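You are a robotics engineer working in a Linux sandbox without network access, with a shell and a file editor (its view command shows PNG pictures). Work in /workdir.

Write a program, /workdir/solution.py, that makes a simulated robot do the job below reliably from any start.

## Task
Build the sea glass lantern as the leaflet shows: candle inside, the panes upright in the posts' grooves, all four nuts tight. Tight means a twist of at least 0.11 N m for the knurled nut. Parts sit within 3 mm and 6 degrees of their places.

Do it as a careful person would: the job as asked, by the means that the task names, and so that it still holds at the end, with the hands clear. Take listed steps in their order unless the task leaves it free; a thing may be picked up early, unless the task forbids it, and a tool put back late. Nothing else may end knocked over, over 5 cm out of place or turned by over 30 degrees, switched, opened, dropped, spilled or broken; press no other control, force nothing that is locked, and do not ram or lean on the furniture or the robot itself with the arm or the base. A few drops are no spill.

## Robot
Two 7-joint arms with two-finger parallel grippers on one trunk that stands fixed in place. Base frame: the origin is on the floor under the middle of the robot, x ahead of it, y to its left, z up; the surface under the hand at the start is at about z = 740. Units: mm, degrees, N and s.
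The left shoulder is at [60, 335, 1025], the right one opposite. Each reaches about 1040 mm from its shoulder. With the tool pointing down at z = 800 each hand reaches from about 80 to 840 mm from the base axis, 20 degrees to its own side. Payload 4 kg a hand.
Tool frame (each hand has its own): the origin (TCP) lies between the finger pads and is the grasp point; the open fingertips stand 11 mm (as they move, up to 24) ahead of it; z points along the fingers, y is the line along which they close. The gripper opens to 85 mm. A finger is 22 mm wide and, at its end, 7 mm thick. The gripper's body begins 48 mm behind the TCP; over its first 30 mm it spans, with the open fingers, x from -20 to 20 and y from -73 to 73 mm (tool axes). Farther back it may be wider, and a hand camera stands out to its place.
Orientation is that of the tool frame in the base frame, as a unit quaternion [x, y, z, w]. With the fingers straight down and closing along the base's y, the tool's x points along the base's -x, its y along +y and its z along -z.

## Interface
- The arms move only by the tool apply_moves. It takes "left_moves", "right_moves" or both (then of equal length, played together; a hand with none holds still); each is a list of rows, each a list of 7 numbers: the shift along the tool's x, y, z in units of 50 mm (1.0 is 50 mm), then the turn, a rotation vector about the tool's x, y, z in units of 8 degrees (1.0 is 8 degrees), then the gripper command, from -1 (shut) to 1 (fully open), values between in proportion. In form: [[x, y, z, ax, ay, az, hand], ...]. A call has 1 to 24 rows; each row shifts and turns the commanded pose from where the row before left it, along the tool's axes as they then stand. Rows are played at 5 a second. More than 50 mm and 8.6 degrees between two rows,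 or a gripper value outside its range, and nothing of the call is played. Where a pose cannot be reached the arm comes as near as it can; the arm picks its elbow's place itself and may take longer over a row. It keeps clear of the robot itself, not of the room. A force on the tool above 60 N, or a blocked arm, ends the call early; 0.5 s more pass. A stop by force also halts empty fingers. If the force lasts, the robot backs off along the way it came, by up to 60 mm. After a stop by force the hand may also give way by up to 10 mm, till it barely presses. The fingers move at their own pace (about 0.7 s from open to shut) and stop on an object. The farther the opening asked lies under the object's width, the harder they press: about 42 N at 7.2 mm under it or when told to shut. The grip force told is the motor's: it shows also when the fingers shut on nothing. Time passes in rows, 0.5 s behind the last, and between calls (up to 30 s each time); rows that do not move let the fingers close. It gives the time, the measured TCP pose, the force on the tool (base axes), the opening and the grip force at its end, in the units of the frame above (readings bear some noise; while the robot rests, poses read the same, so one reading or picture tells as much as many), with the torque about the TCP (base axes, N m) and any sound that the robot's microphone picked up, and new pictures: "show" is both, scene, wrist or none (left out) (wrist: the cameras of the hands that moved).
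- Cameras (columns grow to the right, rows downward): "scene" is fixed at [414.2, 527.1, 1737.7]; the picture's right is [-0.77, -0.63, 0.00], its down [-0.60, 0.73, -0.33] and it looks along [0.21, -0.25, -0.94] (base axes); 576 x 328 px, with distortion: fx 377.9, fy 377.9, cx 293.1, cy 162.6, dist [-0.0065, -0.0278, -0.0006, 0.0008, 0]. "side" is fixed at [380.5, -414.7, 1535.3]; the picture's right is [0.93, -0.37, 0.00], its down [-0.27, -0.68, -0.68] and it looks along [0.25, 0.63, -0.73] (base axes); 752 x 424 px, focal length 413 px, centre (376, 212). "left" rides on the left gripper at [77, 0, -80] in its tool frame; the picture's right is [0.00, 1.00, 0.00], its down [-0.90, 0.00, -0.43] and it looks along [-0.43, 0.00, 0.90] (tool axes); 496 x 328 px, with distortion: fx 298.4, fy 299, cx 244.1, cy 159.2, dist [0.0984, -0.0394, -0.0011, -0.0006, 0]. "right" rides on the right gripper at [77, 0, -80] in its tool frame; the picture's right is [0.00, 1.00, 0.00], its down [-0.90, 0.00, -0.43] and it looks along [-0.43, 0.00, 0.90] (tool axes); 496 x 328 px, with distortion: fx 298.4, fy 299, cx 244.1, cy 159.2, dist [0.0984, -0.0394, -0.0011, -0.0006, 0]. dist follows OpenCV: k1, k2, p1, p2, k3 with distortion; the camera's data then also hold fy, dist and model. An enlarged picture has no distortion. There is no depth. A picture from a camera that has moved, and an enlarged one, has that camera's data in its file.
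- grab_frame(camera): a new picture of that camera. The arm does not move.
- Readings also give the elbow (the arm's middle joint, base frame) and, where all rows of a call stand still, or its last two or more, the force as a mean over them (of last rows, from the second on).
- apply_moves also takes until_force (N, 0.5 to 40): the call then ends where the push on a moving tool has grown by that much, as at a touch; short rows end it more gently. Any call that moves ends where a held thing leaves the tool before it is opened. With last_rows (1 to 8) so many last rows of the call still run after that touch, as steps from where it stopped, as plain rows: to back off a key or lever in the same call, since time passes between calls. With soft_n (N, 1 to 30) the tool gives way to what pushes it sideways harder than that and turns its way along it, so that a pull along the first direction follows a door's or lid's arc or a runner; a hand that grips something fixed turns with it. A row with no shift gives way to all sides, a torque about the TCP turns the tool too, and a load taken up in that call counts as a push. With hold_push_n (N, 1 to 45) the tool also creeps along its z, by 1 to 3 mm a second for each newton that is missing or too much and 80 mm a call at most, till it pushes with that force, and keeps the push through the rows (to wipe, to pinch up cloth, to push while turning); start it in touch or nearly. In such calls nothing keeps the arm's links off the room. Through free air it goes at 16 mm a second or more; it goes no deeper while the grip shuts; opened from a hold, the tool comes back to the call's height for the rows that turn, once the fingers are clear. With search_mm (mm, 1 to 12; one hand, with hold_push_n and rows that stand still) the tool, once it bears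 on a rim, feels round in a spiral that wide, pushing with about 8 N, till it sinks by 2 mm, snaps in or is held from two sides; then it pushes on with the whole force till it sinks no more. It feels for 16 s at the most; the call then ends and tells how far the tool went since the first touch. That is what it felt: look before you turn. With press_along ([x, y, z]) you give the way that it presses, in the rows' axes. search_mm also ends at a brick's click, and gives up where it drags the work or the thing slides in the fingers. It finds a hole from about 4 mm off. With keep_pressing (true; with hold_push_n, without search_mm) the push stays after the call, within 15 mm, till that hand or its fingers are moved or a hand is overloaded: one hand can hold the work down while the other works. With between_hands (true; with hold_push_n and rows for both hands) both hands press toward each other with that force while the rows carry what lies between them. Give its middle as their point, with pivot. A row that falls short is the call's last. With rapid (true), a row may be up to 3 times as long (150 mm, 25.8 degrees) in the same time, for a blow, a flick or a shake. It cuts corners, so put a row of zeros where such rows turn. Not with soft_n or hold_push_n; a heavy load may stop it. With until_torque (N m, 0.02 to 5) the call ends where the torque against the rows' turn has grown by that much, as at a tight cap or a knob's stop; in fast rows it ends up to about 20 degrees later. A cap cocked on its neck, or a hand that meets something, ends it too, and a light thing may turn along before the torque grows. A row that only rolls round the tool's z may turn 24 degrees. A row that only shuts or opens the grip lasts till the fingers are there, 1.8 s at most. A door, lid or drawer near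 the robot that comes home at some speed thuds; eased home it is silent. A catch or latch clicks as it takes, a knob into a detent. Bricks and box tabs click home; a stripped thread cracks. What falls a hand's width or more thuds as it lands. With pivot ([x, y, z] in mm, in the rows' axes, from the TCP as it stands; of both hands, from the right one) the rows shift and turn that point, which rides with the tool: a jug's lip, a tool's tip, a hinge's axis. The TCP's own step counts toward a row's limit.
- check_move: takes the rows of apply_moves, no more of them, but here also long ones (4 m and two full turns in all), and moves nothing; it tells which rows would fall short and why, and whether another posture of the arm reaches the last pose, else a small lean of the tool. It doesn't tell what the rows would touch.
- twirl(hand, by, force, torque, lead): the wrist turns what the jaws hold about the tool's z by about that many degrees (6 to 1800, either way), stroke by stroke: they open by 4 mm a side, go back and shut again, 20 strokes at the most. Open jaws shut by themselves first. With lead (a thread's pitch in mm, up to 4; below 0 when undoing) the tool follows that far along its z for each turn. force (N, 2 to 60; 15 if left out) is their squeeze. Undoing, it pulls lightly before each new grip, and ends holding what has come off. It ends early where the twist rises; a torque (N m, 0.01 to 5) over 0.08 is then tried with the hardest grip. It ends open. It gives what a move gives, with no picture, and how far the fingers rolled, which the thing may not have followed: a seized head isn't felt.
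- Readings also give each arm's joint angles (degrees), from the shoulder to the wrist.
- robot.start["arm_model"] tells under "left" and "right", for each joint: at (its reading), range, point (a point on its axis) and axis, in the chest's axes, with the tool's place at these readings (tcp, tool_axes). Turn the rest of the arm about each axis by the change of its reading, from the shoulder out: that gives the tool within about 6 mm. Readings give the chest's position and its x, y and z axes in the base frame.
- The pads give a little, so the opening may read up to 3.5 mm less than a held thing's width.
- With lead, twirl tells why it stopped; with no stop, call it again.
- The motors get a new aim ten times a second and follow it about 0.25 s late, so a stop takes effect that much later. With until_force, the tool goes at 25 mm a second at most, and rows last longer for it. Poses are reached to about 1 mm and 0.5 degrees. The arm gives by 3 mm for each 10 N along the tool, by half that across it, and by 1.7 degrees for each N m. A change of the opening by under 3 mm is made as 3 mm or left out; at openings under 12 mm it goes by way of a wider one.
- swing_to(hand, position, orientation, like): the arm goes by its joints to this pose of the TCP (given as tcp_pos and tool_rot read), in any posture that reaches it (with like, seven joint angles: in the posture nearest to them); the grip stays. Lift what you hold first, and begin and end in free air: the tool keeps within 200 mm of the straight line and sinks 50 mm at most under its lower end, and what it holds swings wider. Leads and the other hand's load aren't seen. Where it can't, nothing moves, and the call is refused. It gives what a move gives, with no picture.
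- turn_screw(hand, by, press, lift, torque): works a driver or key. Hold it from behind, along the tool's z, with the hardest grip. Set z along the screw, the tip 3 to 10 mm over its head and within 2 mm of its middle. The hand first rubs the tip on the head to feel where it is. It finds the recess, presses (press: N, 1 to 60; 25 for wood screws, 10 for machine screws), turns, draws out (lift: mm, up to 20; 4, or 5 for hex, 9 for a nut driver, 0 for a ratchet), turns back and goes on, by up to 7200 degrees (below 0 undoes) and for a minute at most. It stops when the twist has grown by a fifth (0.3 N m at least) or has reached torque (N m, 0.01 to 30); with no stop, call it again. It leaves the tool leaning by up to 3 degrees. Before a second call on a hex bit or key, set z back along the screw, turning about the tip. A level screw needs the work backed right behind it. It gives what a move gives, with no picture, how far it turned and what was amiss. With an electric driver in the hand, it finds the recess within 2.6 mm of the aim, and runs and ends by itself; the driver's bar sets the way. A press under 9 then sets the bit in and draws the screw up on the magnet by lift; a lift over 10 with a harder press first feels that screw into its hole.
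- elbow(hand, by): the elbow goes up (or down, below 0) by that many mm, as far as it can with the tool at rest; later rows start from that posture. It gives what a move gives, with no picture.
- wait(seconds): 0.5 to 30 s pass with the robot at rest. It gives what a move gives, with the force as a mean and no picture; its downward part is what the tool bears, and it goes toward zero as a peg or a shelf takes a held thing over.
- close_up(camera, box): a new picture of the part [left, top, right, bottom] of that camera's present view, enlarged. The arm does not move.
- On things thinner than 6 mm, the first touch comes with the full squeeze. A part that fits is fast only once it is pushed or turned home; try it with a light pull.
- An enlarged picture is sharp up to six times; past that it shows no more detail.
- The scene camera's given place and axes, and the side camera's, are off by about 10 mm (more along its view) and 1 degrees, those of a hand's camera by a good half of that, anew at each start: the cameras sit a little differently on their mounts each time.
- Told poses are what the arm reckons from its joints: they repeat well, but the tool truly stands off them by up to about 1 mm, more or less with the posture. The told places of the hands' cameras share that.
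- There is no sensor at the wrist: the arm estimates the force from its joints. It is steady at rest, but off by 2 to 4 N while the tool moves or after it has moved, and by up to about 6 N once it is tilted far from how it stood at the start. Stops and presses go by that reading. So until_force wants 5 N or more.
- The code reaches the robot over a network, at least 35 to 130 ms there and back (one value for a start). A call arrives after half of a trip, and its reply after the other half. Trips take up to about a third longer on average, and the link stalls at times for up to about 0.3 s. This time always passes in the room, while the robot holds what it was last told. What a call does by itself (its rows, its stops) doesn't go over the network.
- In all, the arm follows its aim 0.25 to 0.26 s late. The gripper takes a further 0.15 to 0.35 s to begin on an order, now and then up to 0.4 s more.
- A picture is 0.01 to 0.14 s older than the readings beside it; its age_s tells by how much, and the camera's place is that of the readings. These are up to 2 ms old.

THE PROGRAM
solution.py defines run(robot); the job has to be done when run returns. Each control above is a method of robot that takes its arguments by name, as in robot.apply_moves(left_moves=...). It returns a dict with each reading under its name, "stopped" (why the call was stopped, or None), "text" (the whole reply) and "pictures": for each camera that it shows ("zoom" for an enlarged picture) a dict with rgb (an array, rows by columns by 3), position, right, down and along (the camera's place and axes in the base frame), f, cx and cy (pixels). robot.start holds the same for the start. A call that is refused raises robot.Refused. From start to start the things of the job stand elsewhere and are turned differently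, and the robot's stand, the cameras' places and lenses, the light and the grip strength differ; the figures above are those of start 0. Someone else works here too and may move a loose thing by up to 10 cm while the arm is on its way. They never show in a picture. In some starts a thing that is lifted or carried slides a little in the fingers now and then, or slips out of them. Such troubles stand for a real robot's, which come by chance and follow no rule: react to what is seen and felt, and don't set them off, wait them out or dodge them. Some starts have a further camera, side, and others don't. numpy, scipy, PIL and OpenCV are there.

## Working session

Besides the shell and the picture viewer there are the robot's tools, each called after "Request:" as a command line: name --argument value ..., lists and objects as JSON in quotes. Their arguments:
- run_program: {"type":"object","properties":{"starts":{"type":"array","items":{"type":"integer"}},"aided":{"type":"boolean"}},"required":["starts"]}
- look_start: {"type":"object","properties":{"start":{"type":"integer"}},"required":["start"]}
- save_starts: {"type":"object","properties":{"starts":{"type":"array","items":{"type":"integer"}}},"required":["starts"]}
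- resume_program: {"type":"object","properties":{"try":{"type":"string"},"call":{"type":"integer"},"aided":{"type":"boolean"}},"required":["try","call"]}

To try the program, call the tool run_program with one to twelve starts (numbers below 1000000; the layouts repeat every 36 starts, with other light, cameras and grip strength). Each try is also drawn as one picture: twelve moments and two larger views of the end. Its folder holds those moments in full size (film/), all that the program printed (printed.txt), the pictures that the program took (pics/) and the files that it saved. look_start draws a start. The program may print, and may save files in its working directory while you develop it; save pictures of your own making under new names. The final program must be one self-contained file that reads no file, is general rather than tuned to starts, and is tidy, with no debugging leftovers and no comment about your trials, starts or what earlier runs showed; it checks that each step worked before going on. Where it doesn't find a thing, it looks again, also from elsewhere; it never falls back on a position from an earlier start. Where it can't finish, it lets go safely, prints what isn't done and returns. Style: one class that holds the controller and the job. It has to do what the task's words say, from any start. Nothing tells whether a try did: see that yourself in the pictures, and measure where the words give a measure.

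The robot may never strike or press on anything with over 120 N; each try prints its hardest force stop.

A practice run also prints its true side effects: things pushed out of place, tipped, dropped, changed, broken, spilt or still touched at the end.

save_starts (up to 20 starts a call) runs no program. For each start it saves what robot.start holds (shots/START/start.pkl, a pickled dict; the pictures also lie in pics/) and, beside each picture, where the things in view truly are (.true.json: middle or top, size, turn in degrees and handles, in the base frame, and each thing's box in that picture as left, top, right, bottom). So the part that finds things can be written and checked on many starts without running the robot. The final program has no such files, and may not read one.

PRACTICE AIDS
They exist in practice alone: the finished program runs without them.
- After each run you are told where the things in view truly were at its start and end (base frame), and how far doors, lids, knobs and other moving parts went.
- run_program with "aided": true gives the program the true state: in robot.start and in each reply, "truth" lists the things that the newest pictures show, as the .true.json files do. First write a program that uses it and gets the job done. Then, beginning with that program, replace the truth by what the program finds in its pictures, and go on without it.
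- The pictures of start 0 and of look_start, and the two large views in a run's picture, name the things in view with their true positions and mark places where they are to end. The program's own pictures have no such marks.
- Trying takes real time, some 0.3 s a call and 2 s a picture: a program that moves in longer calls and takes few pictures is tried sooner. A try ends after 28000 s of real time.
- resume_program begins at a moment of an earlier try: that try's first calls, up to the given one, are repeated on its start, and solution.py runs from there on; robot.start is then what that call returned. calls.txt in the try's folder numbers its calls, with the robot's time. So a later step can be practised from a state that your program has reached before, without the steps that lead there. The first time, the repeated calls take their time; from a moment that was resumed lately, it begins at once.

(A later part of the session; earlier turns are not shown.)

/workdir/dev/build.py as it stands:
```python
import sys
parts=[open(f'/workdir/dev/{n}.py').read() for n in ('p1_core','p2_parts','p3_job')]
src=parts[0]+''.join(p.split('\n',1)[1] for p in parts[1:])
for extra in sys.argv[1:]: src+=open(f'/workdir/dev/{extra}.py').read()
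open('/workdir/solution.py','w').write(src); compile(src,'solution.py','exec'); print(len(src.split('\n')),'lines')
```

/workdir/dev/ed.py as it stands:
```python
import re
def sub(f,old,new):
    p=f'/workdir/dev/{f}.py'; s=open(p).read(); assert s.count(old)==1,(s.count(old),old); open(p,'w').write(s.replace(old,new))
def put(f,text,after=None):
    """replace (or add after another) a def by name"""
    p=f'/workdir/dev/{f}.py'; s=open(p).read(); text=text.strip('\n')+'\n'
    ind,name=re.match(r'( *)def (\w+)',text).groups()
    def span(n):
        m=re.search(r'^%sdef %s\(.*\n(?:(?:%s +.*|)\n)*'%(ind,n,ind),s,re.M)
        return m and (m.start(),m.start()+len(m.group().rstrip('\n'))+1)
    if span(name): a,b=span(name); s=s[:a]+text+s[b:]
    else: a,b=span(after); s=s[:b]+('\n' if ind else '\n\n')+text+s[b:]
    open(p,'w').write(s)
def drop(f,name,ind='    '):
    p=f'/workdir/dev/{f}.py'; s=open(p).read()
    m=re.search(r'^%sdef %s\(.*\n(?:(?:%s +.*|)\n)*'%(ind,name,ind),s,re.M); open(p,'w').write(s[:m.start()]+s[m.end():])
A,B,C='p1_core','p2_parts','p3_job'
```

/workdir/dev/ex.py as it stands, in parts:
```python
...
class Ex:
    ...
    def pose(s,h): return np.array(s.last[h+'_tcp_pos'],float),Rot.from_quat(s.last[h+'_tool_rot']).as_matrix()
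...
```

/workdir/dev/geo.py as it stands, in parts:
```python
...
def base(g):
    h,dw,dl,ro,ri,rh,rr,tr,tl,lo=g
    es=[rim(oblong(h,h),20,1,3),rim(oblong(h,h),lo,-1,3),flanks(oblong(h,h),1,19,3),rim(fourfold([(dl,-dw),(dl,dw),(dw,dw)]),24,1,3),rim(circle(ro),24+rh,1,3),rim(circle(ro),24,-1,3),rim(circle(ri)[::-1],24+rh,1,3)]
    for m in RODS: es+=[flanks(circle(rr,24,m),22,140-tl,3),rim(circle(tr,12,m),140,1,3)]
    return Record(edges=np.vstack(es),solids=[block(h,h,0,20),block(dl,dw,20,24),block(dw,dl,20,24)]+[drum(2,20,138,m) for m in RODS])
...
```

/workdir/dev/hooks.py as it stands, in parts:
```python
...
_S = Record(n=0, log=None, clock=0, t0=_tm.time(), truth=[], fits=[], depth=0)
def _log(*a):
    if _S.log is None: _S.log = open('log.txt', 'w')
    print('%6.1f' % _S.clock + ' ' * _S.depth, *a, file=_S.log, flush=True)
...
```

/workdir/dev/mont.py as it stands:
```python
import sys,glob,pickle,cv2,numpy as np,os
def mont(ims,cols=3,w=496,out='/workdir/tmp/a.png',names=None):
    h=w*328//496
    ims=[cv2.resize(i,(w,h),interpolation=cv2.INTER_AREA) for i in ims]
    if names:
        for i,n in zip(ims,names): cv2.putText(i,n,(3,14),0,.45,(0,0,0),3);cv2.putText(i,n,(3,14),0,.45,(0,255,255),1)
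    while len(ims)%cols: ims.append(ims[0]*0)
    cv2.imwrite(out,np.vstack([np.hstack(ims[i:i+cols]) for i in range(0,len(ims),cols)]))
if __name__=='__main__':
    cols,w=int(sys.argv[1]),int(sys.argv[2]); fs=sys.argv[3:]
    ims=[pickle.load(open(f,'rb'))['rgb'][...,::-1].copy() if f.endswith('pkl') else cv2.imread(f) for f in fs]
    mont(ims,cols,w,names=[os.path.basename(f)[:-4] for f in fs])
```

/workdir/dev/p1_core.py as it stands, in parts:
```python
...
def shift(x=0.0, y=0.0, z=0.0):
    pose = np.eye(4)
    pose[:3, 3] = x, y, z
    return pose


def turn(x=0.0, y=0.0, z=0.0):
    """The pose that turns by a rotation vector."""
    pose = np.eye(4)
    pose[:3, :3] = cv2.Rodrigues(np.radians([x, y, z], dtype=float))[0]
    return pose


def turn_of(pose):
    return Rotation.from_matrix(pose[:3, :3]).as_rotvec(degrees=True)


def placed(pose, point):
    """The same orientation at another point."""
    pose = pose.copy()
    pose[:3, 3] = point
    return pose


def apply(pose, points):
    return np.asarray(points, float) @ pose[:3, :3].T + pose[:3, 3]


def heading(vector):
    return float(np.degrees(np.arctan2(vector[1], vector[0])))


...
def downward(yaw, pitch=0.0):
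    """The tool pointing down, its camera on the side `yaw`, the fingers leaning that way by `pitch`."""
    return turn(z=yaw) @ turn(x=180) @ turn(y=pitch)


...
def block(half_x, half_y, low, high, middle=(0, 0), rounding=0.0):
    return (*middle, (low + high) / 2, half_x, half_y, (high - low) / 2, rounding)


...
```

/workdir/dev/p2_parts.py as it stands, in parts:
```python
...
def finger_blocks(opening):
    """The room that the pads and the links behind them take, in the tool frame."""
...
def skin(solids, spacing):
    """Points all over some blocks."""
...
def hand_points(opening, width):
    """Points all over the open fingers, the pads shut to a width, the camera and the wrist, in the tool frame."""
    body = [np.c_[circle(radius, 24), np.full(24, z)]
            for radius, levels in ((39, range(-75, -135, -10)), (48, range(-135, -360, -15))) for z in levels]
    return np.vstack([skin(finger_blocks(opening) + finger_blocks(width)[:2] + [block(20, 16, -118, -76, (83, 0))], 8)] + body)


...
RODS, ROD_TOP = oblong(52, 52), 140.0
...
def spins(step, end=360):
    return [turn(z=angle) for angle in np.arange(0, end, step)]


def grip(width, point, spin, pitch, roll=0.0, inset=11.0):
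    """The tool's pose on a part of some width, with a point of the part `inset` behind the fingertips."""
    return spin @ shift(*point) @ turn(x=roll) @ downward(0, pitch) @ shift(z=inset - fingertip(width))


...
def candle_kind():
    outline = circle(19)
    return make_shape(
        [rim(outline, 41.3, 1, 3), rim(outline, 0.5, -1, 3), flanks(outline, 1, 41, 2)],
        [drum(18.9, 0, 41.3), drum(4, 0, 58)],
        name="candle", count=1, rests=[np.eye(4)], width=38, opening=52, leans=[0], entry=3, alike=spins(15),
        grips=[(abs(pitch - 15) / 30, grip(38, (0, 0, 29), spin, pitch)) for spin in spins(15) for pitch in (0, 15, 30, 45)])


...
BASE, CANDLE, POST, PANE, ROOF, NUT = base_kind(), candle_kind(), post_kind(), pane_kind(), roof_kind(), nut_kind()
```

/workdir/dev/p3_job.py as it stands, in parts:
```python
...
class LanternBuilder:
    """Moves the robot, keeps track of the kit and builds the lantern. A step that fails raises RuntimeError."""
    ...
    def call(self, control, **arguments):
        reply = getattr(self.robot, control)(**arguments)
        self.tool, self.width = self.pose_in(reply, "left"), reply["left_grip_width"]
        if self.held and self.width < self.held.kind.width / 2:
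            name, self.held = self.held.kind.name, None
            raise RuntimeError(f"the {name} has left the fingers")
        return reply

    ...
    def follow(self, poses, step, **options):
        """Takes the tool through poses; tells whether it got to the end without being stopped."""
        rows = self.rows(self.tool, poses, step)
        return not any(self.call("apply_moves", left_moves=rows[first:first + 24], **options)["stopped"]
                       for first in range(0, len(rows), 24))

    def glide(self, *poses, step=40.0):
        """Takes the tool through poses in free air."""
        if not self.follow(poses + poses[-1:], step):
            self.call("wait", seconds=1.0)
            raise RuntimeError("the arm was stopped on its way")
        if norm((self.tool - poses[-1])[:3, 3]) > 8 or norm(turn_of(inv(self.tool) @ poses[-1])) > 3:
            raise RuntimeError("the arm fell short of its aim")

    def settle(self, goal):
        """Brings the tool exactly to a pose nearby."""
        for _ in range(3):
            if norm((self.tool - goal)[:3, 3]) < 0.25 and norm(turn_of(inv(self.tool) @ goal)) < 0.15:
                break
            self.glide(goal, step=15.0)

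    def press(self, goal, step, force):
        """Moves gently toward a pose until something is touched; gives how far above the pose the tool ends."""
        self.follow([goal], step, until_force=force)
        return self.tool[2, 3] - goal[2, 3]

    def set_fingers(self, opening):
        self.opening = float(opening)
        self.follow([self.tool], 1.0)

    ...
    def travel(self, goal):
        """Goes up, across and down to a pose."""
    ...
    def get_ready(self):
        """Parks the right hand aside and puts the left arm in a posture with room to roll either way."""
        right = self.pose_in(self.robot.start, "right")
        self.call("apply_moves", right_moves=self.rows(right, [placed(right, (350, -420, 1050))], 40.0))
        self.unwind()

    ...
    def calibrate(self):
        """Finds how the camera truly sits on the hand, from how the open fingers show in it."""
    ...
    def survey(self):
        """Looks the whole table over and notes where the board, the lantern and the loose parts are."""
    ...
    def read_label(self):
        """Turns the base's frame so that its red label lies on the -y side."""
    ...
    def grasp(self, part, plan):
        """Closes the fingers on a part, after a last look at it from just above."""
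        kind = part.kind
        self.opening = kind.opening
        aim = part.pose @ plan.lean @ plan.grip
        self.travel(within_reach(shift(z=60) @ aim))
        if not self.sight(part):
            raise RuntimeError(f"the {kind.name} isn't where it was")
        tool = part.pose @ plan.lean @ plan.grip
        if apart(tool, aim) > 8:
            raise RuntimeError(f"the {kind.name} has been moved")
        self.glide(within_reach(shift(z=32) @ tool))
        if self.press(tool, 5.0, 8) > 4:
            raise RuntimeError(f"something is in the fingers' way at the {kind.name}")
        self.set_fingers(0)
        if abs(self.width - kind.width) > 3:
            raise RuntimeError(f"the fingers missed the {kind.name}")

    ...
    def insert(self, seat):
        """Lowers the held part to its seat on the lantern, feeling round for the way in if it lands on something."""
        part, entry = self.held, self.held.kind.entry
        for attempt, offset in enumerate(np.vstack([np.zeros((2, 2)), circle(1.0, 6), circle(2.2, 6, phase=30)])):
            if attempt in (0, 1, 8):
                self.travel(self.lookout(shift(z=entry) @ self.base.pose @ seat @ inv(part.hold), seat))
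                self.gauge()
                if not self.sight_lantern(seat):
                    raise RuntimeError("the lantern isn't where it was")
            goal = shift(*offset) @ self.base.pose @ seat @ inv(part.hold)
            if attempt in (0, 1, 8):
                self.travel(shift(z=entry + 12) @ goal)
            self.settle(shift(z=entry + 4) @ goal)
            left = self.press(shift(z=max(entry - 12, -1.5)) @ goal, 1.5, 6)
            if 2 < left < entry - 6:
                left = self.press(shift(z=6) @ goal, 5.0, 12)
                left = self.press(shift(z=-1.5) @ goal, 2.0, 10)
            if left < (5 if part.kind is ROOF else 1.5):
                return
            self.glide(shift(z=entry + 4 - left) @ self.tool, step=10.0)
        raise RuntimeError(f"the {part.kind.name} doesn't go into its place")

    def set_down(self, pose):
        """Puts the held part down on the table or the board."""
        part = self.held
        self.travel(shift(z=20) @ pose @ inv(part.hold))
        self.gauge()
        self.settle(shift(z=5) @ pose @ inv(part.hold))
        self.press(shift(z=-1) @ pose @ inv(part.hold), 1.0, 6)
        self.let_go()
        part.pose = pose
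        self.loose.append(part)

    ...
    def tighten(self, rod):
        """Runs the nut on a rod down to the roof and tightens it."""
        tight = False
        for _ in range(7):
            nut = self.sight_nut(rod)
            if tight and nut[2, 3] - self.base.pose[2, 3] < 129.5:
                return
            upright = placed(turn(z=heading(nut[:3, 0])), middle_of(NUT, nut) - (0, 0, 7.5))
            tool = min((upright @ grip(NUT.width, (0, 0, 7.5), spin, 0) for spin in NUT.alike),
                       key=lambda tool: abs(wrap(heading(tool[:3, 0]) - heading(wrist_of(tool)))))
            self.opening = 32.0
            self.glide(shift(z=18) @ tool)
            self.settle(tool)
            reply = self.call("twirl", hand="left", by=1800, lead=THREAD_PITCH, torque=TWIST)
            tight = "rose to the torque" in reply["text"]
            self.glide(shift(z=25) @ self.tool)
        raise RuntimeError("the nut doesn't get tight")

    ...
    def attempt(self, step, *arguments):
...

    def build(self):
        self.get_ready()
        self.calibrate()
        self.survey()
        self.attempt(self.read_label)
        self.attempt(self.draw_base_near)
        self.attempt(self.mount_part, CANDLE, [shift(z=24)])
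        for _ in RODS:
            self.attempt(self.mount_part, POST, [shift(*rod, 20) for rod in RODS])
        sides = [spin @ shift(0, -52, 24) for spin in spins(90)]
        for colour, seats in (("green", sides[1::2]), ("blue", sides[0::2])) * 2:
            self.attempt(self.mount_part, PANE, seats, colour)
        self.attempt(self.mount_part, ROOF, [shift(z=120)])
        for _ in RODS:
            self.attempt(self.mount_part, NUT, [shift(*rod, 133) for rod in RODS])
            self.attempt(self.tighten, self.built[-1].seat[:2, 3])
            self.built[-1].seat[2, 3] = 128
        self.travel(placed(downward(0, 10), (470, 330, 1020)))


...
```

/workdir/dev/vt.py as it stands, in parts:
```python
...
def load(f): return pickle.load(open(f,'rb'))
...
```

View /workdir/tmp/a.png

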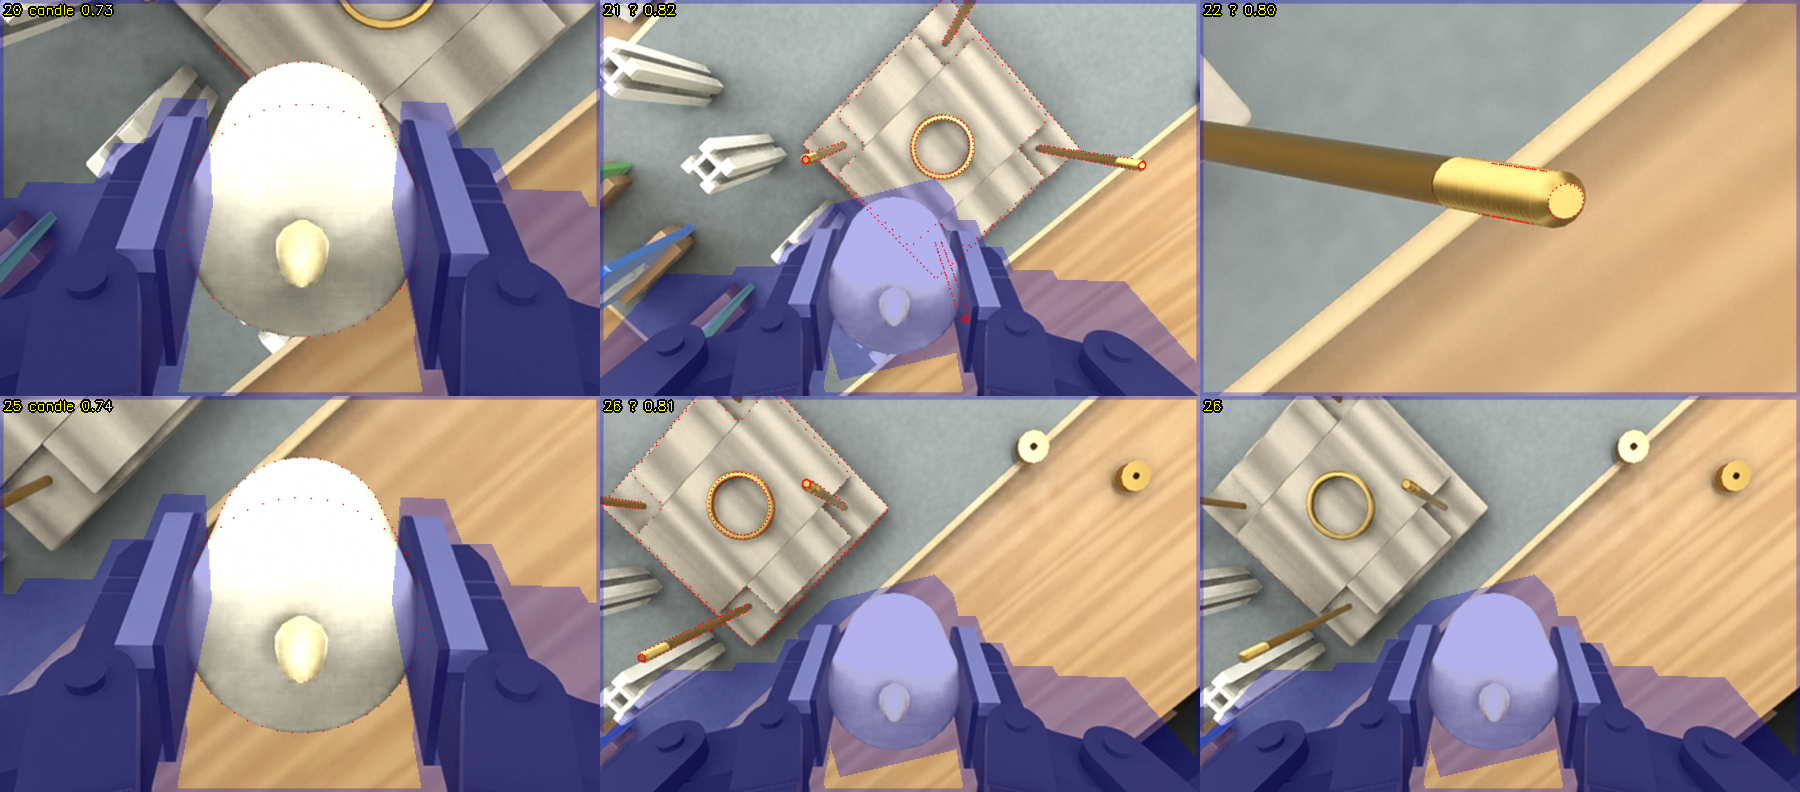

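```bash
cd /workdir; grep -E " \.(86|87|88|89|90|91|98|99|100|101|104|105|106) apply" runs/011_start36/log.txt | cut -c1-130; grep -E " \.(35|36|37|38|39|40|41|42|43|44|45|46|47|48|49|50|51|52|53|54|55|56|57|58|59|60|61|62|63|64|65|66|67|68|69|70|71|72|73) apply" runs/011_start45/log.txt | cut -c1-130 | tail -8; python3 dev/mont.py 2 900 runs/011_start36/film/*end* runs/011_start36/film/*11* 2>&1 | tail -1; ls runs/011_start36/film
```

```text
 166.7   .86 apply 7  [590.6 304.  830. ] F [0.8, 0.8, 0.3] T [-0.19, 0.12, -0.09] w 37.6 25.6 [1, 37, 9, 101, -33, 35, 74] 
 167.7   .87 apply 2  [590.9 306.2 825.7] F [-0.8, 1.8, 4.8] T [0.08, 0.16, -0.14] w 37.6 25.5 [2, 38, 9, 101, -32, 35, 74] 
 168.6   .88 apply 2  [590.8 306.  825.7] F [-3.8, 2.3, 8.8] T [0.28, 0.18, 0.05] w 37.6 25.5 [2, 38, 9, 101, -32, 35, 74] 
 169.6   .89 apply 2  [591.2 306.1 825.8] F [-3.8, 2.9, 14.0] T [0.52, 0.38, -0.05] w 37.6 25.5 [2, 38, 9, 101, -32, 35, 74] 
 171.0   .90 apply 8 {'until_force': 6} [591.4 306.1 826.3] F [-0.6, -0.3, 3.1] T [0.01, 0.12, 0.13] w 37.6 25.5 [2, 38, 9, 101, -
 172.0   .91 apply 2  [591.  305.7 826.2] F [-3.3, 0.7, 10.0] T [0.42, 0.22, 0.17] w 37.6 25.8 [1, 38, 9, 100, -32, 35, 74] 
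 177.9   .98 apply 10  [590.7 305.1 829.6] F [0.9, 1.9, 1.3] T [-0.35, 0.06, -0.03] w 37.6 25.5 [1, 37, 8, 101, -33, 34, 74] 
 178.9   .99 apply 2  [591.  305.9 826.3] F [-0.8, 1.2, 6.6] T [0.18, 0.25, 0.06] w 37.6 25.3 [1, 38, 9, 101, -33, 34, 74] 
 179.9   .100 apply 2  [590.7 305.4 826.3] F [-3.6, 0.3, 14.5] T [0.59, 0.52, 0.24] w 37.6 25.1 [1, 38, 8, 101, -33, 34, 74] 
 180.9   .101 apply 2  [591.1 305.8 826.2] F [-6.4, 0.9, 21.3] T [0.95, 0.71, 0.32] w 37.6 25.7 [1, 38, 9, 101, -33, 34, 74] 
 184.3   .104 apply 2  [592.2 306.5 826.3] F [-3.7, 3.7, 14.6] T [0.27, 0.64, 0.04] w 37.6 25.4 [1, 38, 8, 101, -32, 34, 74] 
 185.3   .105 apply 2  [592.3 306.6 826.3] F [-4.8, 5.5, 22.0] T [0.51, 1.07, 0.07] w 37.6 25.6 [1, 38, 8, 101, -32, 34, 74] 
 186.3   .106 apply 2  [591.7 306.1 826.1] F [-8.6, 6.8, 28.5] T [0.84, 1.13, 0.21] w 37.6 25.6 [1, 38, 8, 101, -32, 34, 74] 
 116.3   .61 apply 7 {'until_force': 8} [797.2 118.9 792.7] F [1.2, -0.3, 0.5] T [0.23, 0.16, 0.06] w 52.8 0.0 [21, 67, 16, 41, -1
 118.1   .62 apply 1  [797.1 118.9 792.9] F [1.1, -0.4, 0.6] T [0.23, 0.16, 0.05] w 37.7 24.7 [21, 67, 16, 41, -16, 58, 4] 
 119.7   .63 apply 5  [796.7 119.3 822.7] F [0.5, 0.8, 0.5] T [0.13, 0.01, 0.09] w 37.7 24.4 [21, 65, 16, 40, -16, 61, 3] 
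 123.2   .65 apply 12  [607.5 245.1 955.9] F [1.3, -0.3, -0.6] T [0.22, 0.34, 0.04] w 37.7 24.6 [4, 31, 2, 84, -15, 57, 59] 
 126.6   .70 apply 8  [653.7 241.8 833.1] F [0.8, 0.1, -0.2] T [0.31, 0.2, -0.12] w 37.7 25.2 [3, 45, 1, 83, -18, 44, 63] 
 127.7   .71 apply 2  [653.5 241.2 825.2] F [1.2, -0.2, -0.7] T [0.28, 0.3, -0.07] w 37.7 24.4 [3, 46, 1, 83, -18, 44, 63] 
 128.8   .72 apply 2  [654.7 241.3 825.8] F [0.8, -0.5, -1.2] T [0.27, 0.14, -0.05] w 37.7 24.7 [3, 45, 1, 83, -18, 44, 63] 
 129.8   .73 apply 2  [653.1 242.1 825. ] F [0.1, -0.4, -0.5] T [0.25, 0.01, -0.07] w 37.7 24.4 [3, 46, 1, 83, -18, 44, 64] 

00_0s.png
01_25s.png
02_80s.png
03_113s.png
04_148s.png
05_188s.png
06_221s.png
07_274s.png
08_368s.png
09_475s.png
10_585s.png
11_740s.png
```

```bash
cd /workdir; python3 -c "
import cv2
a=cv2.imread('runs/011_start36/film/05_188s.png');print(a.shape)
b=cv2.imread('runs/011_start36/film.png');print(b.shape)
c=cv2.imread('runs/011_start36/film/06_221s.png')
import numpy as np
cv2.imwrite('tmp/a.png',cv2.resize(np.hstack([a,c]),None,fx=1.4,fy=1.4,interpolation=cv2.INTER_CUBIC))
"
```

```text
(400, 640, 3)
(1000, 1280, 3)
```

View /workdir/tmp/a.png

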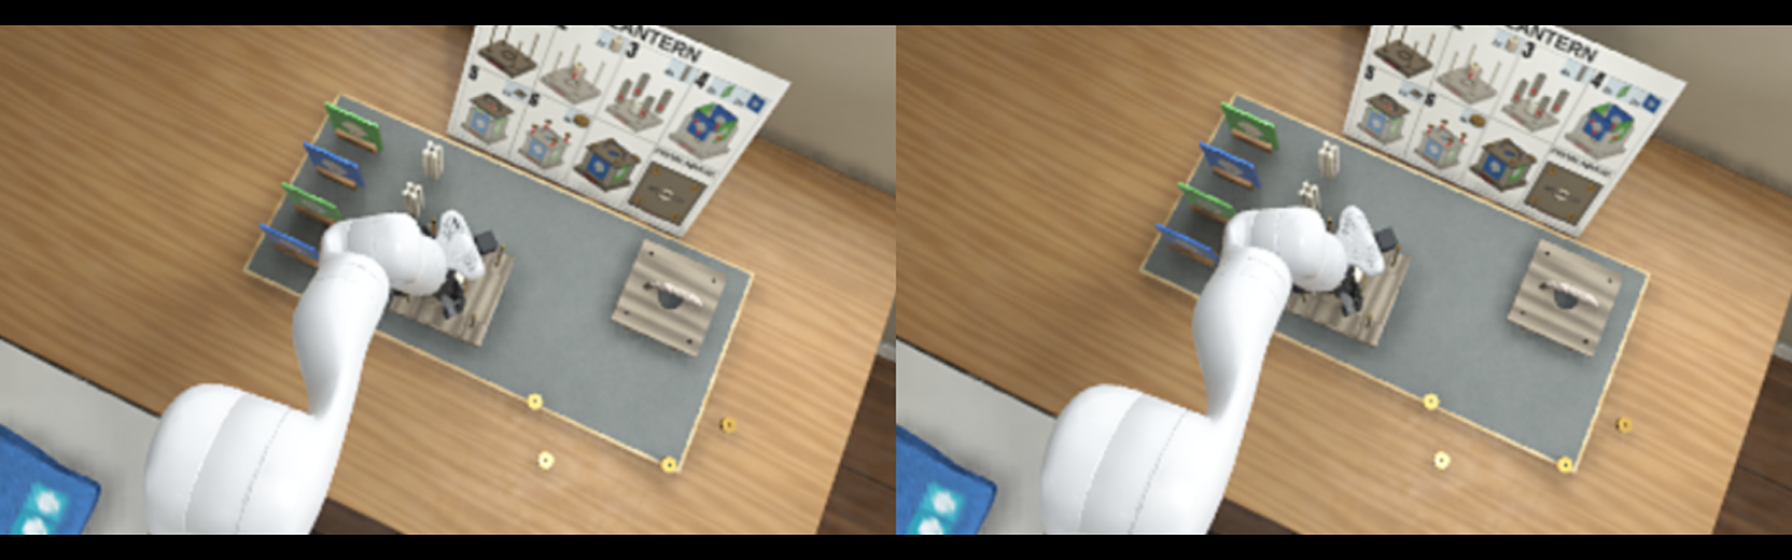

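```bash
cd /workdir; grep -h "= plan" runs/011_start45/log.txt | cut -c1-200 | tail -4; grep -h "= sight_lantern" runs/011_start45/log.txt | tail -1| cut -c1-200; python3 - <<'E'
import sys; sys.path.insert(0,'dev')
from fv import *
for b,y,t,ty in (((594,302.5,752.4),2.3,(591,305.8,826.2),-42.8),):
    T=placed(downward(ty,15),t); tips=apply(shift(*b)@turn(z=y),np.c_[RODS,np.full(4,140)]); print(apply(inv(T),tips))
print(np.array(finger_blocks(37.6))[::2])
E
ls runs; ls runs/009*/ | head -20
```

```text
 109.7  = plan ('1.9', 'pick', '[797.15 120.2  792.49] y-14.7 t165.0', 'place', '[653.68 241.76 816.99] y-53.4 t165.0', 'lean', np.float64(0.0))
 281.6  = plan ('2.0', 'pick', '[797.87 119.53 792.49] y-14.9 t165.0', 'place', '[652.71 242.98 816.49] y-53.5 t165.0', 'lean', np.float64(0.0))
 453.5  = plan ('2.0', 'pick', '[798.22 119.2  792.49] y-14.9 t165.0', 'place', '[653.1  243.17 816.49] y-53.5 t165.0', 'lean', np.float64(0.0))
 624.9  = plan ('2.0', 'pick', '[797.82 119.05 792.49] y-14.9 t165.0', 'place', '[653.8  243.01 816.49] y-53.5 t165.0', 'lean', np.float64(0.0))
 695.7   = sight_lantern ? v [111, 112] 0.92 [655.53 240.21 752.73] y171.5 t0.0 TRUE [655.0, 241.0] 752.0 172.0 0
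[[ 21.3  -73.16 -62.83]
 [-49.61   0.51 -81.83]
 [ 21.55  73.92 -62.76]
 [ 92.46   0.25 -43.76]]
[[  0.    22.3    3.94  11.     3.5   19.     0.  ]
 [  0.    25.3   -2.06   9.     6.5   13.     0.  ]
 [  0.    28.8  -14.56  14.    10.     7.5    0.  ]
 [  0.    34.3  -28.06  19.    15.5   11.     0.  ]
 [  0.    40.4  -58.53  20.    21.6   19.47   0.  ]]
002_start1
004_start7
005_start0
006_start0
007_start0
008_start0
009_start43
009_start45
009_start53
009_start56
009_start58
009_start59
009_start62
009_start71
010_start36
010_start38
010_start45
010_start47
010_start49
010_start58
011_start36
011_start45
runs/009_start43/:
calls.txt
film
film.png
log.txt
pics
printed.txt
solution.py
truth.pk
v001_fing.pkl
v002_fing.pkl
v003_fing.pkl
v004_fing.pkl
v005_fing.pkl
v006_survey.pkl
v007_survey.pkl
v008_survey.pkl
v009_survey.pkl
v010_survey.pkl
v011_survey.pkl
```

```bash
cd /workdir; python3 -c "
import cv2,numpy as np
b=cv2.imread('runs/011_start36/film.png')[600:]
c=cv2.imread('runs/011_start45/film.png')[600:]
cv2.imwrite('tmp/a.png',np.vstack([b,c]))
"
```

```text
(no output)
```

View /workdir/tmp/a.png

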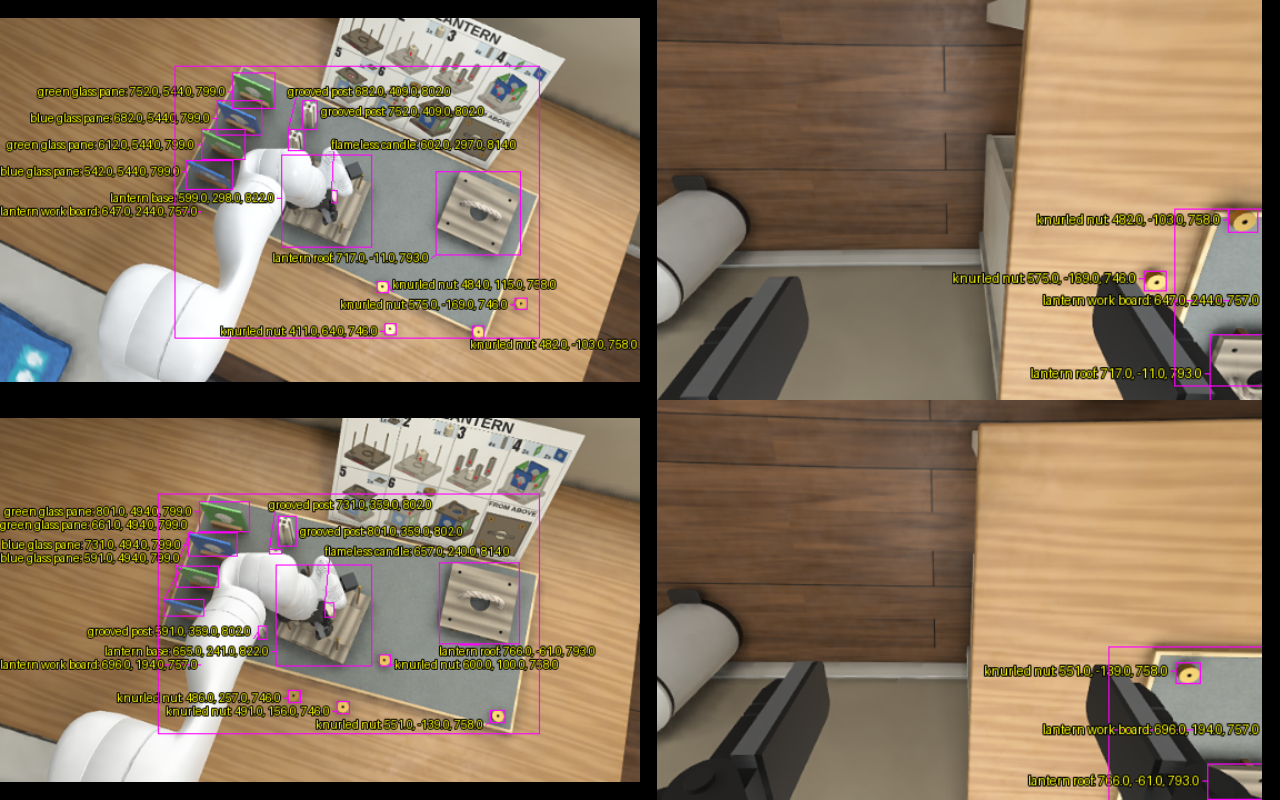

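```bash
cd /workdir; cat > dev/x_probe.py <<'E'

def _probe(self):
    self.get_ready(); self.calibrate(); self.survey(); self.read_label()
    def err(g): return np.r_[(self.tool - g)[:3, 3], turn_of(self.tool @ inv(g))]
    self.set_fingers(22)
    for k, g in enumerate([placed(downward(-50, 15), (654, 241, 930)), placed(downward(30, 5), (590, 300, 930)), placed(downward(0, 25), (720, 200, 930)), placed(downward(-50, 15), (654, 241, 930)), placed(downward(30, 5), (590, 300, 930)), placed(downward(0, 25), (720, 200, 930))]):
        self.travel(shift(z=10) @ g); _log('S arrive', err(shift(z=10) @ g))
        self.call('wait', seconds=1); _log('S wait  ', err(shift(z=10) @ g))
        for i in range(4):
            if k < 3: self.glide(g, step=15.0)
            else: self.glide(placed(self.tool, g[:3, 3]), step=2.0)
            _log('S corr  ', err(g))
        self.press(shift(z=-10) @ self.tool, 1.5, 6); _log('S press ', err(shift(z=-10) @ g))
    tip = apply(self.base.pose, np.c_[RODS, np.full(4, 140)]); tip = tip[np.argmin(tip[:, 0] + tip[:, 1])]
    out = heading(tip - self.base.pose[:3, 3])
    for x, y in ((-42, 0), (-50, 0), (-56, 0), (-62, 0), (-30, 30), (-36, 36), (-42, 42), (-30, 55), (0, 72), (30, 42), (50, 30), (50, 0)):
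        R = downward(0 if x < 0 else -90); g = placed(R, tip - apply(R, (x, y, -60)))
        self.travel(g); self.settle(g)
        left = self.press(shift(z=-28) @ g, 3, 6)
        _log('P', x, y, apply(inv(self.tool), tip)); self.glide(g)
LanternBuilder.build = _probe
E
python3 dev/build.py hooks x_probe
```

```text
1242 lines
```

Request:
run_program --starts '[36]' --aided true

```text
start 36: the program ran to its end; ended at 206 s after 120 calls; force stops 1, the hardest at 61 N; side effects: lantern base is still touched; picture: runs/012_start36/film.png
truly, at the start (base frame, mm): lantern base middle [594.0, 303.0, 822.0], turned -178.0 degrees; flameless candle middle [746.0, 109.0, 781.0], turned 90.0 degrees; grooved post middle [541.0, 409.0, 802.0], turned -90.0 degrees; grooved post middle [611.0, 409.0, 802.0], turned -90.0 degrees; grooved post middle [681.0, 409.0, 802.0], turned -90.0 degrees; grooved post middle [751.0, 409.0, 802.0], turned -90.0 degrees; blue glass pane middle [681.0, 544.0, 799.0], turned -90.0 degrees; green glass pane middle [611.0, 544.0, 799.0], turned -90.0 degrees; green glass pane middle [751.0, 544.0, 799.0], turned -90.0 degrees; blue glass pane middle [541.0, 544.0, 799.0], turned -90.0 degrees; lantern roof middle [716.0, -11.0, 793.0], turned -90.0 degrees; knurled nut middle [575.0, -169.0, 746.0], turned 119.0 degrees; knurled nut middle [481.0, -103.0, 758.0], turned -63.0 degrees; knurled nut middle [483.0, 115.0, 758.0], turned 81.0 degrees; knurled nut middle [411.0, 64.0, 746.0], turned 52.0 degrees; lantern work board middle [646.0, 244.0, 757.0], turned -90.0 degrees
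truly, at the end (base frame, mm): lantern base middle [598.0, 301.0, 824.0], turned -176.0 degrees; flameless candle middle [746.0, 109.0, 781.0], turned 90.0 degrees; grooved post middle [541.0, 409.0, 802.0], turned -90.0 degrees; grooved post middle [611.0, 409.0, 802.0], turned -90.0 degrees; grooved post middle [681.0, 409.0, 802.0], turned -90.0 degrees; grooved post middle [751.0, 409.0, 802.0], turned -90.0 degrees; blue glass pane middle [681.0, 544.0, 799.0], turned -90.0 degrees; green glass pane middle [611.0, 544.0, 799.0], turned -90.0 degrees; green glass pane middle [751.0, 544.0, 799.0], turned -90.0 degrees; blue glass pane middle [541.0, 544.0, 799.0], turned -90.0 degrees; lantern roof middle [716.0, -11.0, 793.0], turned -90.0 degrees; knurled nut middle [575.0, -169.0, 746.0], turned 119.0 degrees; knurled nut middle [481.0, -103.0, 758.0], turned -63.0 degrees; knurled nut middle [483.0, 115.0, 758.0], turned 81.0 degrees; knurled nut middle [411.0, 64.0, 746.0], turned 52.0 degrees; lantern work board middle [646.0, 244.0, 757.0], turned -90.0 degrees
Not done: the arm was stopped on its way.
clock 206.2 real 174 pics 16
```

```bash
cd /workdir; grep -E " (S|P) " runs/012_start36/log.txt; tail -4 runs/012_start36/log.txt | cut -c1-200
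```

```text
  66.1 S arrive [ 0.    0.1  -0.2   0.31  0.16  0.29]
  67.7 S wait   [-0.1   0.   -0.1   0.31  0.16  0.29]
  68.7 S corr   [ 0.1   0.2  -0.1  -0.1  -0.07 -0.29]
  69.7 S corr   [ 0.1   0.2   0.2  -0.04 -0.06  0.23]
  70.7 S corr   [ 0.1   0.2   0.2  -0.04 -0.06  0.23]
  71.6 S corr   [ 0.1  -0.3  -0.7  -0.1  -0.07 -0.29]
  73.6 S press  [-0.2  -0.6  -0.6  -0.1  -0.07 -0.29]
  77.0 S arrive [-0.6   0.4   0.6   0.1  -0.08  0.16]
  78.6 S wait   [-0.5   0.3   0.6   0.07  0.04  0.05]
  79.6 S corr   [0.1  0.2  0.2  0.07 0.04 0.05]
  80.6 S corr   [0.1  0.2  0.1  0.07 0.04 0.05]
  81.6 S corr   [0.   0.2  0.1  0.07 0.04 0.05]
  82.5 S corr   [ 0.5  -0.7  -1.    0.07  0.04  0.05]
  84.5 S press  [ 0.   -0.8  -0.5   0.07  0.04  0.05]
  86.7 S arrive [ 0.1   0.1   0.4  -0.06  0.04 -0.25]
  88.3 S wait   [ 0.1   0.2   0.5  -0.09  0.04 -0.14]
  89.3 S corr   [ 0.   -0.2  -0.1  -0.06  0.18 -0.25]
  90.3 S corr   [ 0.1  -0.3   0.1   0.15 -0.29  0.39]
  91.3 S corr   [ 0.1  -0.1   0.1  -0.06  0.04 -0.25]
  92.2 S corr   [ 0.1  -0.1   0.1  -0.09  0.04 -0.14]
  94.2 S press  [-0.4   0.5   0.   -0.09  0.18 -0.14]
  97.0 S arrive [-0.4   0.    0.   -0.09 -0.16  0.24]
  98.6 S wait   [-0.5  -0.2  -0.1   0.02 -0.2   0.3 ]
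 100.4 S corr   [ 0.3   0.1  -0.6   0.02 -0.2   0.3 ]
 101.4 S corr   [ 0.5   0.1   0.8   0.02 -0.2   0.3 ]
 102.4 S corr   [-0.4  -0.3  -0.6  -0.09 -0.16  0.24]
 103.3 S corr   [ 0.1  -0.3   0.3   0.02 -0.2   0.3 ]
 105.3 S press  [ 0.1   0.    0.1   0.02 -0.2   0.3 ]
 108.9 S arrive [ 0.1   0.1   0.2  -0.04  0.01  0.05]
 110.5 S wait   [ 0.1   0.1   0.1  -0.03  0.01 -0.06]
 112.4 S corr   [ 0.    0.4  -0.1  -0.03  0.01 -0.06]
 113.4 S corr   [ 0.    0.4  -0.1  -0.03  0.01 -0.06]
 114.4 S corr   [-0.5  -1.1   0.   -0.03  0.01 -0.06]
 115.4 S corr   [ 0.    0.3   0.   -0.03  0.01 -0.06]
 117.4 S press  [ 0.    0.1   0.1  -0.03  0.01 -0.06]
 119.6 S arrive [ 0.3   0.5   0.1   0.2  -0.07  0.16]
 121.2 S wait   [ 0.2   0.7   0.1   0.2  -0.07  0.16]
 123.2 S corr   [ 0.7  -0.3   0.3   0.2  -0.07  0.16]
 124.1 S corr   [-0.4  -0.3   0.5   0.2  -0.07  0.16]
 125.1 S corr   [-0.2  -0.4  -0.7   0.2  -0.07  0.16]
 126.1 S corr   [ 0.4   1.    0.4   0.2  -0.07  0.16]
 128.1 S press  [ 0.6   0.4  -0.1   0.2  -0.07  0.16]
 136.2 P -42 0 [-42.1    0.62 -83.57]
 145.2 P -50 0 [-49.77  -0.7  -83.63]
 153.9 P -56 0 [-56.27  -1.43 -88.43]
 162.6 P -62 0 [-62.02   0.16 -88.18]
 171.7 P -30 30 [-30.62  30.63 -86.81]
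 180.8 P -36 36 [-36.39  35.73 -86.92]
 190.0 P -42 42 [-43.05  42.55 -86.79]
 198.7 P -30 55 [-30.5   54.73 -87.23]
 198.7 P -30 55 [-30.5   54.73 -87.23]
 199.7 .118 apply 2  [574.3 302.9 831.6] F [0.8, 0.7, 0.9] T [-0.04, -0.07, -0.08] w 22.0 0.0 [19, 42, 27, 90, -22, 53, 15] 
 204.6 .119 apply 20  [626.4 247.7 873.6] F [-3.2, 0.9, 3.2] T [-0.24, -0.15, 0.06] w 21.6 0.0 [13, 40, 8, 81, -5, 53, 85] stops so far: 1, the hardest at 61 N | stopped in row 20 (left hand): the for
 206.2 .120 wait 0  [626.9 247.5 873.9] F [-2.8, 1.0, 3.9] T [-0.3, -0.17, 0.0] w 21.6 0.0 [13, 41, 7, 80, -5, 54, 85] stops so far: 1, the hardest at 61 N
```

```bash
cd /workdir; python3 - <<'E'
import sys; sys.path.insert(0,'dev')
from ed import *
sub(B,'''    return np.vstack([skin(finger_blocks(opening) + finger_blocks(width)[:2] + [block(20, 16, -118, -76, (83, 0))], 8)] + body)''',
'''    fittings = [block(20, 16, -118, -76, (83, 0)), block(9, 18, -140, -80, (-47, 0))]
    return np.vstack([skin(finger_blocks(opening) + finger_blocks(width)[:2] + fittings, 6)] + body)''')
sub(B,"grip(38, (0, 0, 29), spin, pitch)","grip(38, (0, 0, 33), spin, pitch)")
drop(C,'settle')
put(C,'''
    def press(self, height, step, force):
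        """Lowers the tool gently to a height, or until it touches something."""
        self.follow([shift(z=height - self.tool[2, 3]) @ self.tool], step, until_force=force)
''')
sub(C,'''        if self.press(tool, 5.0, 8) > 4:
''','''        self.follow([tool], 5.0, until_force=8)
        if self.tool[2, 3] - tool[2, 3] > 4:
''')
sub(C,'''            self.settle(shift(z=entry + 4) @ goal)
            left = self.press(shift(z=max(entry - 12, -1.5)) @ goal, 1.5, 6)
            if 2 < left < entry - 6:
                left = self.press(shift(z=6) @ goal, 5.0, 12)
                left = self.press(shift(z=-1.5) @ goal, 2.0, 10)
            if left < (5 if part.kind is ROOF else 1.5):
                return
            self.glide(shift(z=entry + 4 - left) @ self.tool, step=10.0)
''','''            self.glide(shift(z=entry + 4) @ goal)
            home = goal[2, 3]
            self.press(home + max(entry - 12, -1.5), 1.5, 6)
            if 2 < self.tool[2, 3] - home < entry - 6:
                self.press(home + 6, 5.0, 12)
                self.press(home - 1.5, 2.0, 10)
            if self.tool[2, 3] - home < (5 if part.kind is ROOF else 1.5):
                return
            self.glide(shift(z=home + entry + 12 - self.tool[2, 3]) @ self.tool, step=10.0)
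''')
sub(C,'''        self.settle(shift(z=5) @ pose @ inv(part.hold))
        self.press(shift(z=-1) @ pose @ inv(part.hold), 1.0, 6)
''','''        self.glide(shift(z=5) @ pose @ inv(part.hold))
        self.press(self.tool[2, 3] - 6, 1.0, 6)
''')
sub(C,"            self.settle(tool)\n","            self.glide(tool, step=10.0)\n")
put(C,'''
    def build(self):
        self.get_ready()
        self.calibrate()
        self.survey()
        self.attempt(self.read_label)
        self.attempt(self.draw_base_near)
        self.assemble()
''')
put(C,'''
    def assemble(self):
        for kind, seats, colour in LEAFLET[len(self.built):]:
            self.attempt(self.mount_part, kind, seats, colour)
            if kind is NUT:
                self.attempt(self.tighten, self.built[-1].seat[:2, 3])
                self.built[-1].seat[2, 3] = 128
        self.travel(placed(downward(0, 10), (470, 330, 1020)))
''',after='build')
open('dev/p2_parts.py','a').write('''
SIDES = [spin @ shift(0, -52, 24) for spin in spins(90)]
LEAFLET = ([(CANDLE, [shift(z=24)], None)] + [(POST, [shift(*rod, 20) for rod in RODS], None)] * 4
           + [(PANE, SIDES[1::2], "green"), (PANE, SIDES[0::2], "blue")] * 2 + [(ROOF, [shift(z=120)], None)]
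           + [(NUT, [shift(*rod, 133) for rod in RODS], None)] * 4)
''')
E
cat > dev/x_strict.py <<'E'

LanternBuilder.attempt = lambda self, step, *a: step(*a)
E
cat > dev/mkres.py <<'E'
import sys
open('/workdir/dev/x_resume.py','w').write('''
def _resume(self):
    st = _pk.load(open('/workdir/runs/%s/state%s.pk', 'rb'))
    K = {k.name: k for k in (BASE, CANDLE, POST, PANE, ROOF, NUT)}
    for p in st['loose'] + st['built'] + [st['base']]: p.kind = K[p.kind.name]
    vars(self).update(st); _S.me = self
    self.assemble()
LanternBuilder.build = _resume
'''%(sys.argv[1],sys.argv[2]))
E
python3 dev/build.py hooks x_strict
```

```text
1220 lines
```

Request:
run_program --starts '[36,45]' --aided true

```text
start 36: the program ran to its end; ended at 388 s after 244 calls; force stops 0; side effects: none; picture: runs/013_start36/film.png
truly, at the start (base frame, mm): lantern base middle [594.0, 303.0, 822.0], turned -178.0 degrees; flameless candle middle [746.0, 109.0, 781.0], turned 90.0 degrees; grooved post middle [541.0, 409.0, 802.0], turned -90.0 degrees; grooved post middle [611.0, 409.0, 802.0], turned -90.0 degrees; grooved post middle [681.0, 409.0, 802.0], turned -90.0 degrees; grooved post middle [751.0, 409.0, 802.0], turned -90.0 degrees; blue glass pane middle [681.0, 544.0, 799.0], turned -90.0 degrees; green glass pane middle [611.0, 544.0, 799.0], turned -90.0 degrees; green glass pane middle [751.0, 544.0, 799.0], turned -90.0 degrees; blue glass pane middle [541.0, 544.0, 799.0], turned -90.0 degrees; lantern roof middle [716.0, -11.0, 793.0], turned -90.0 degrees; knurled nut middle [575.0, -169.0, 746.0], turned 119.0 degrees; knurled nut middle [481.0, -103.0, 758.0], turned -63.0 degrees; knurled nut middle [483.0, 115.0, 758.0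], turned 81.0 degrees; knurled nut middle [411.0, 64.0, 746.0], turned 52.0 degrees; lantern work board middle [646.0, 244.0, 757.0], turned -90.0 degrees
truly, at the end (base frame, mm): lantern base middle [596.0, 302.0, 822.0], turned -177.0 degrees; flameless candle middle [596.0, 302.0, 805.0], turned 107.0 degrees; grooved post middle [540.0, 350.0, 822.0], turned -177.0 degrees; grooved post middle [645.0, 356.0, 822.0], turned -86.0 degrees; grooved post middle [651.0, 252.0, 822.0], turned -87.0 degrees; grooved post middle [546.0, 246.0, 822.0], turned -86.0 degrees; blue glass pane middle [593.0, 353.0, 823.0], turned -177.0 degrees; green glass pane middle [648.0, 303.0, 823.0], turned 92.0 degrees; green glass pane middle [543.0, 298.0, 823.0], turned 93.0 degrees; blue glass pane middle [599.0, 249.0, 823.0], turned -177.0 degrees; lantern roof middle [596.0, 302.0, 901.0], turned 3.0 degrees; knurled nut middle [585.0, -223.0, 746.0], turned 120.0 degrees; knurled nut middle [481.0, -103.0, 758.0], turned -63.0 degrees; knurled nut middle [483.0, 115.0, 758.0], turned 81.0 degrees; knurled nut middle [411.0, 64.0, 746.0], turned 52.0 degrees; lantern work board middle [646.0, 244.0, 757.0], turned -90.0 degrees
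Not done: the fingers missed the nut.
clock 387.9 real 445 pics 88

start 45: the program ran to its end; ended at 434 s after 250 calls; force stops 0; side effects: lantern pane2 is still touched; picture: runs/013_start45/film.png
truly, at the start (base frame, mm): lantern base middle [749.0, 256.0, 822.0], turned 172.0 degrees; flameless candle middle [800.0, 119.0, 781.0], turned 56.0 degrees; grooved post middle [591.0, 359.0, 802.0], turned -90.0 degrees; grooved post middle [661.0, 359.0, 802.0], turned -90.0 degrees; grooved post middle [731.0, 359.0, 802.0], turned -90.0 degrees; grooved post middle [801.0, 359.0, 802.0], turned -90.0 degrees; blue glass pane middle [731.0, 494.0, 799.0], turned -90.0 degrees; green glass pane middle [661.0, 494.0, 799.0], turned -90.0 degrees; green glass pane middle [801.0, 494.0, 799.0], turned -90.0 degrees; blue glass pane middle [591.0, 494.0, 799.0], turned -90.0 degrees; lantern roof middle [766.0, -61.0, 793.0], turned -90.0 degrees; knurled nut middle [561.0, 184.0, 758.0], turned -105.0 degrees; knurled nut middle [551.0, -139.0, 758.0], turned 156.0 degrees; knurled nut middle [486.0, 257.0, 746.0], turned 18.0 degrees; knurled nut middle [491.0, 156.0, 746.0], turned 123.0 degrees
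truly, at the end (base frame, mm): lantern base middle [651.0, 242.0, 822.0], turned 171.0 degrees; flameless candle middle [651.0, 240.0, 805.0], turned 61.0 degrees; grooved post middle [607.0, 302.0, 822.0], turned -105.0 degrees; grooved post middle [711.0, 285.0, 822.0], turned -99.0 degrees; grooved post middle [695.0, 181.0, 822.0], turned -99.0 degrees; grooved post middle [591.0, 197.0, 822.0], turned -99.0 degrees; blue glass pane middle [729.0, 495.0, 799.0], turned -90.0 degrees; green glass pane middle [659.0, 495.0, 799.0], turned -90.0 degrees; green glass pane middle [603.0, 247.0, 929.0], turned 81.0 degrees; blue glass pane middle [589.0, 494.0, 799.0], turned -90.0 degrees; lantern roof middle [766.0, -60.0, 793.0], turned -90.0 degrees; knurled nut middle [600.0, 100.0, 758.0], turned -97.0 degrees; knurled nut middle [551.0, -139.0, 758.0], turned 156.0 degrees; knurled nut middle [486.0, 257.0, 746.0], turned 18.0 degrees; knurled nut middle [491.0, 156.0, 746.0], turned 123.0 degrees; lantern work board middle [695.0, 195.0, 757.0], turned -90.0 degrees
Not done: the pane doesn't go into its place.
clock 433.8 real 552 pics 75
```

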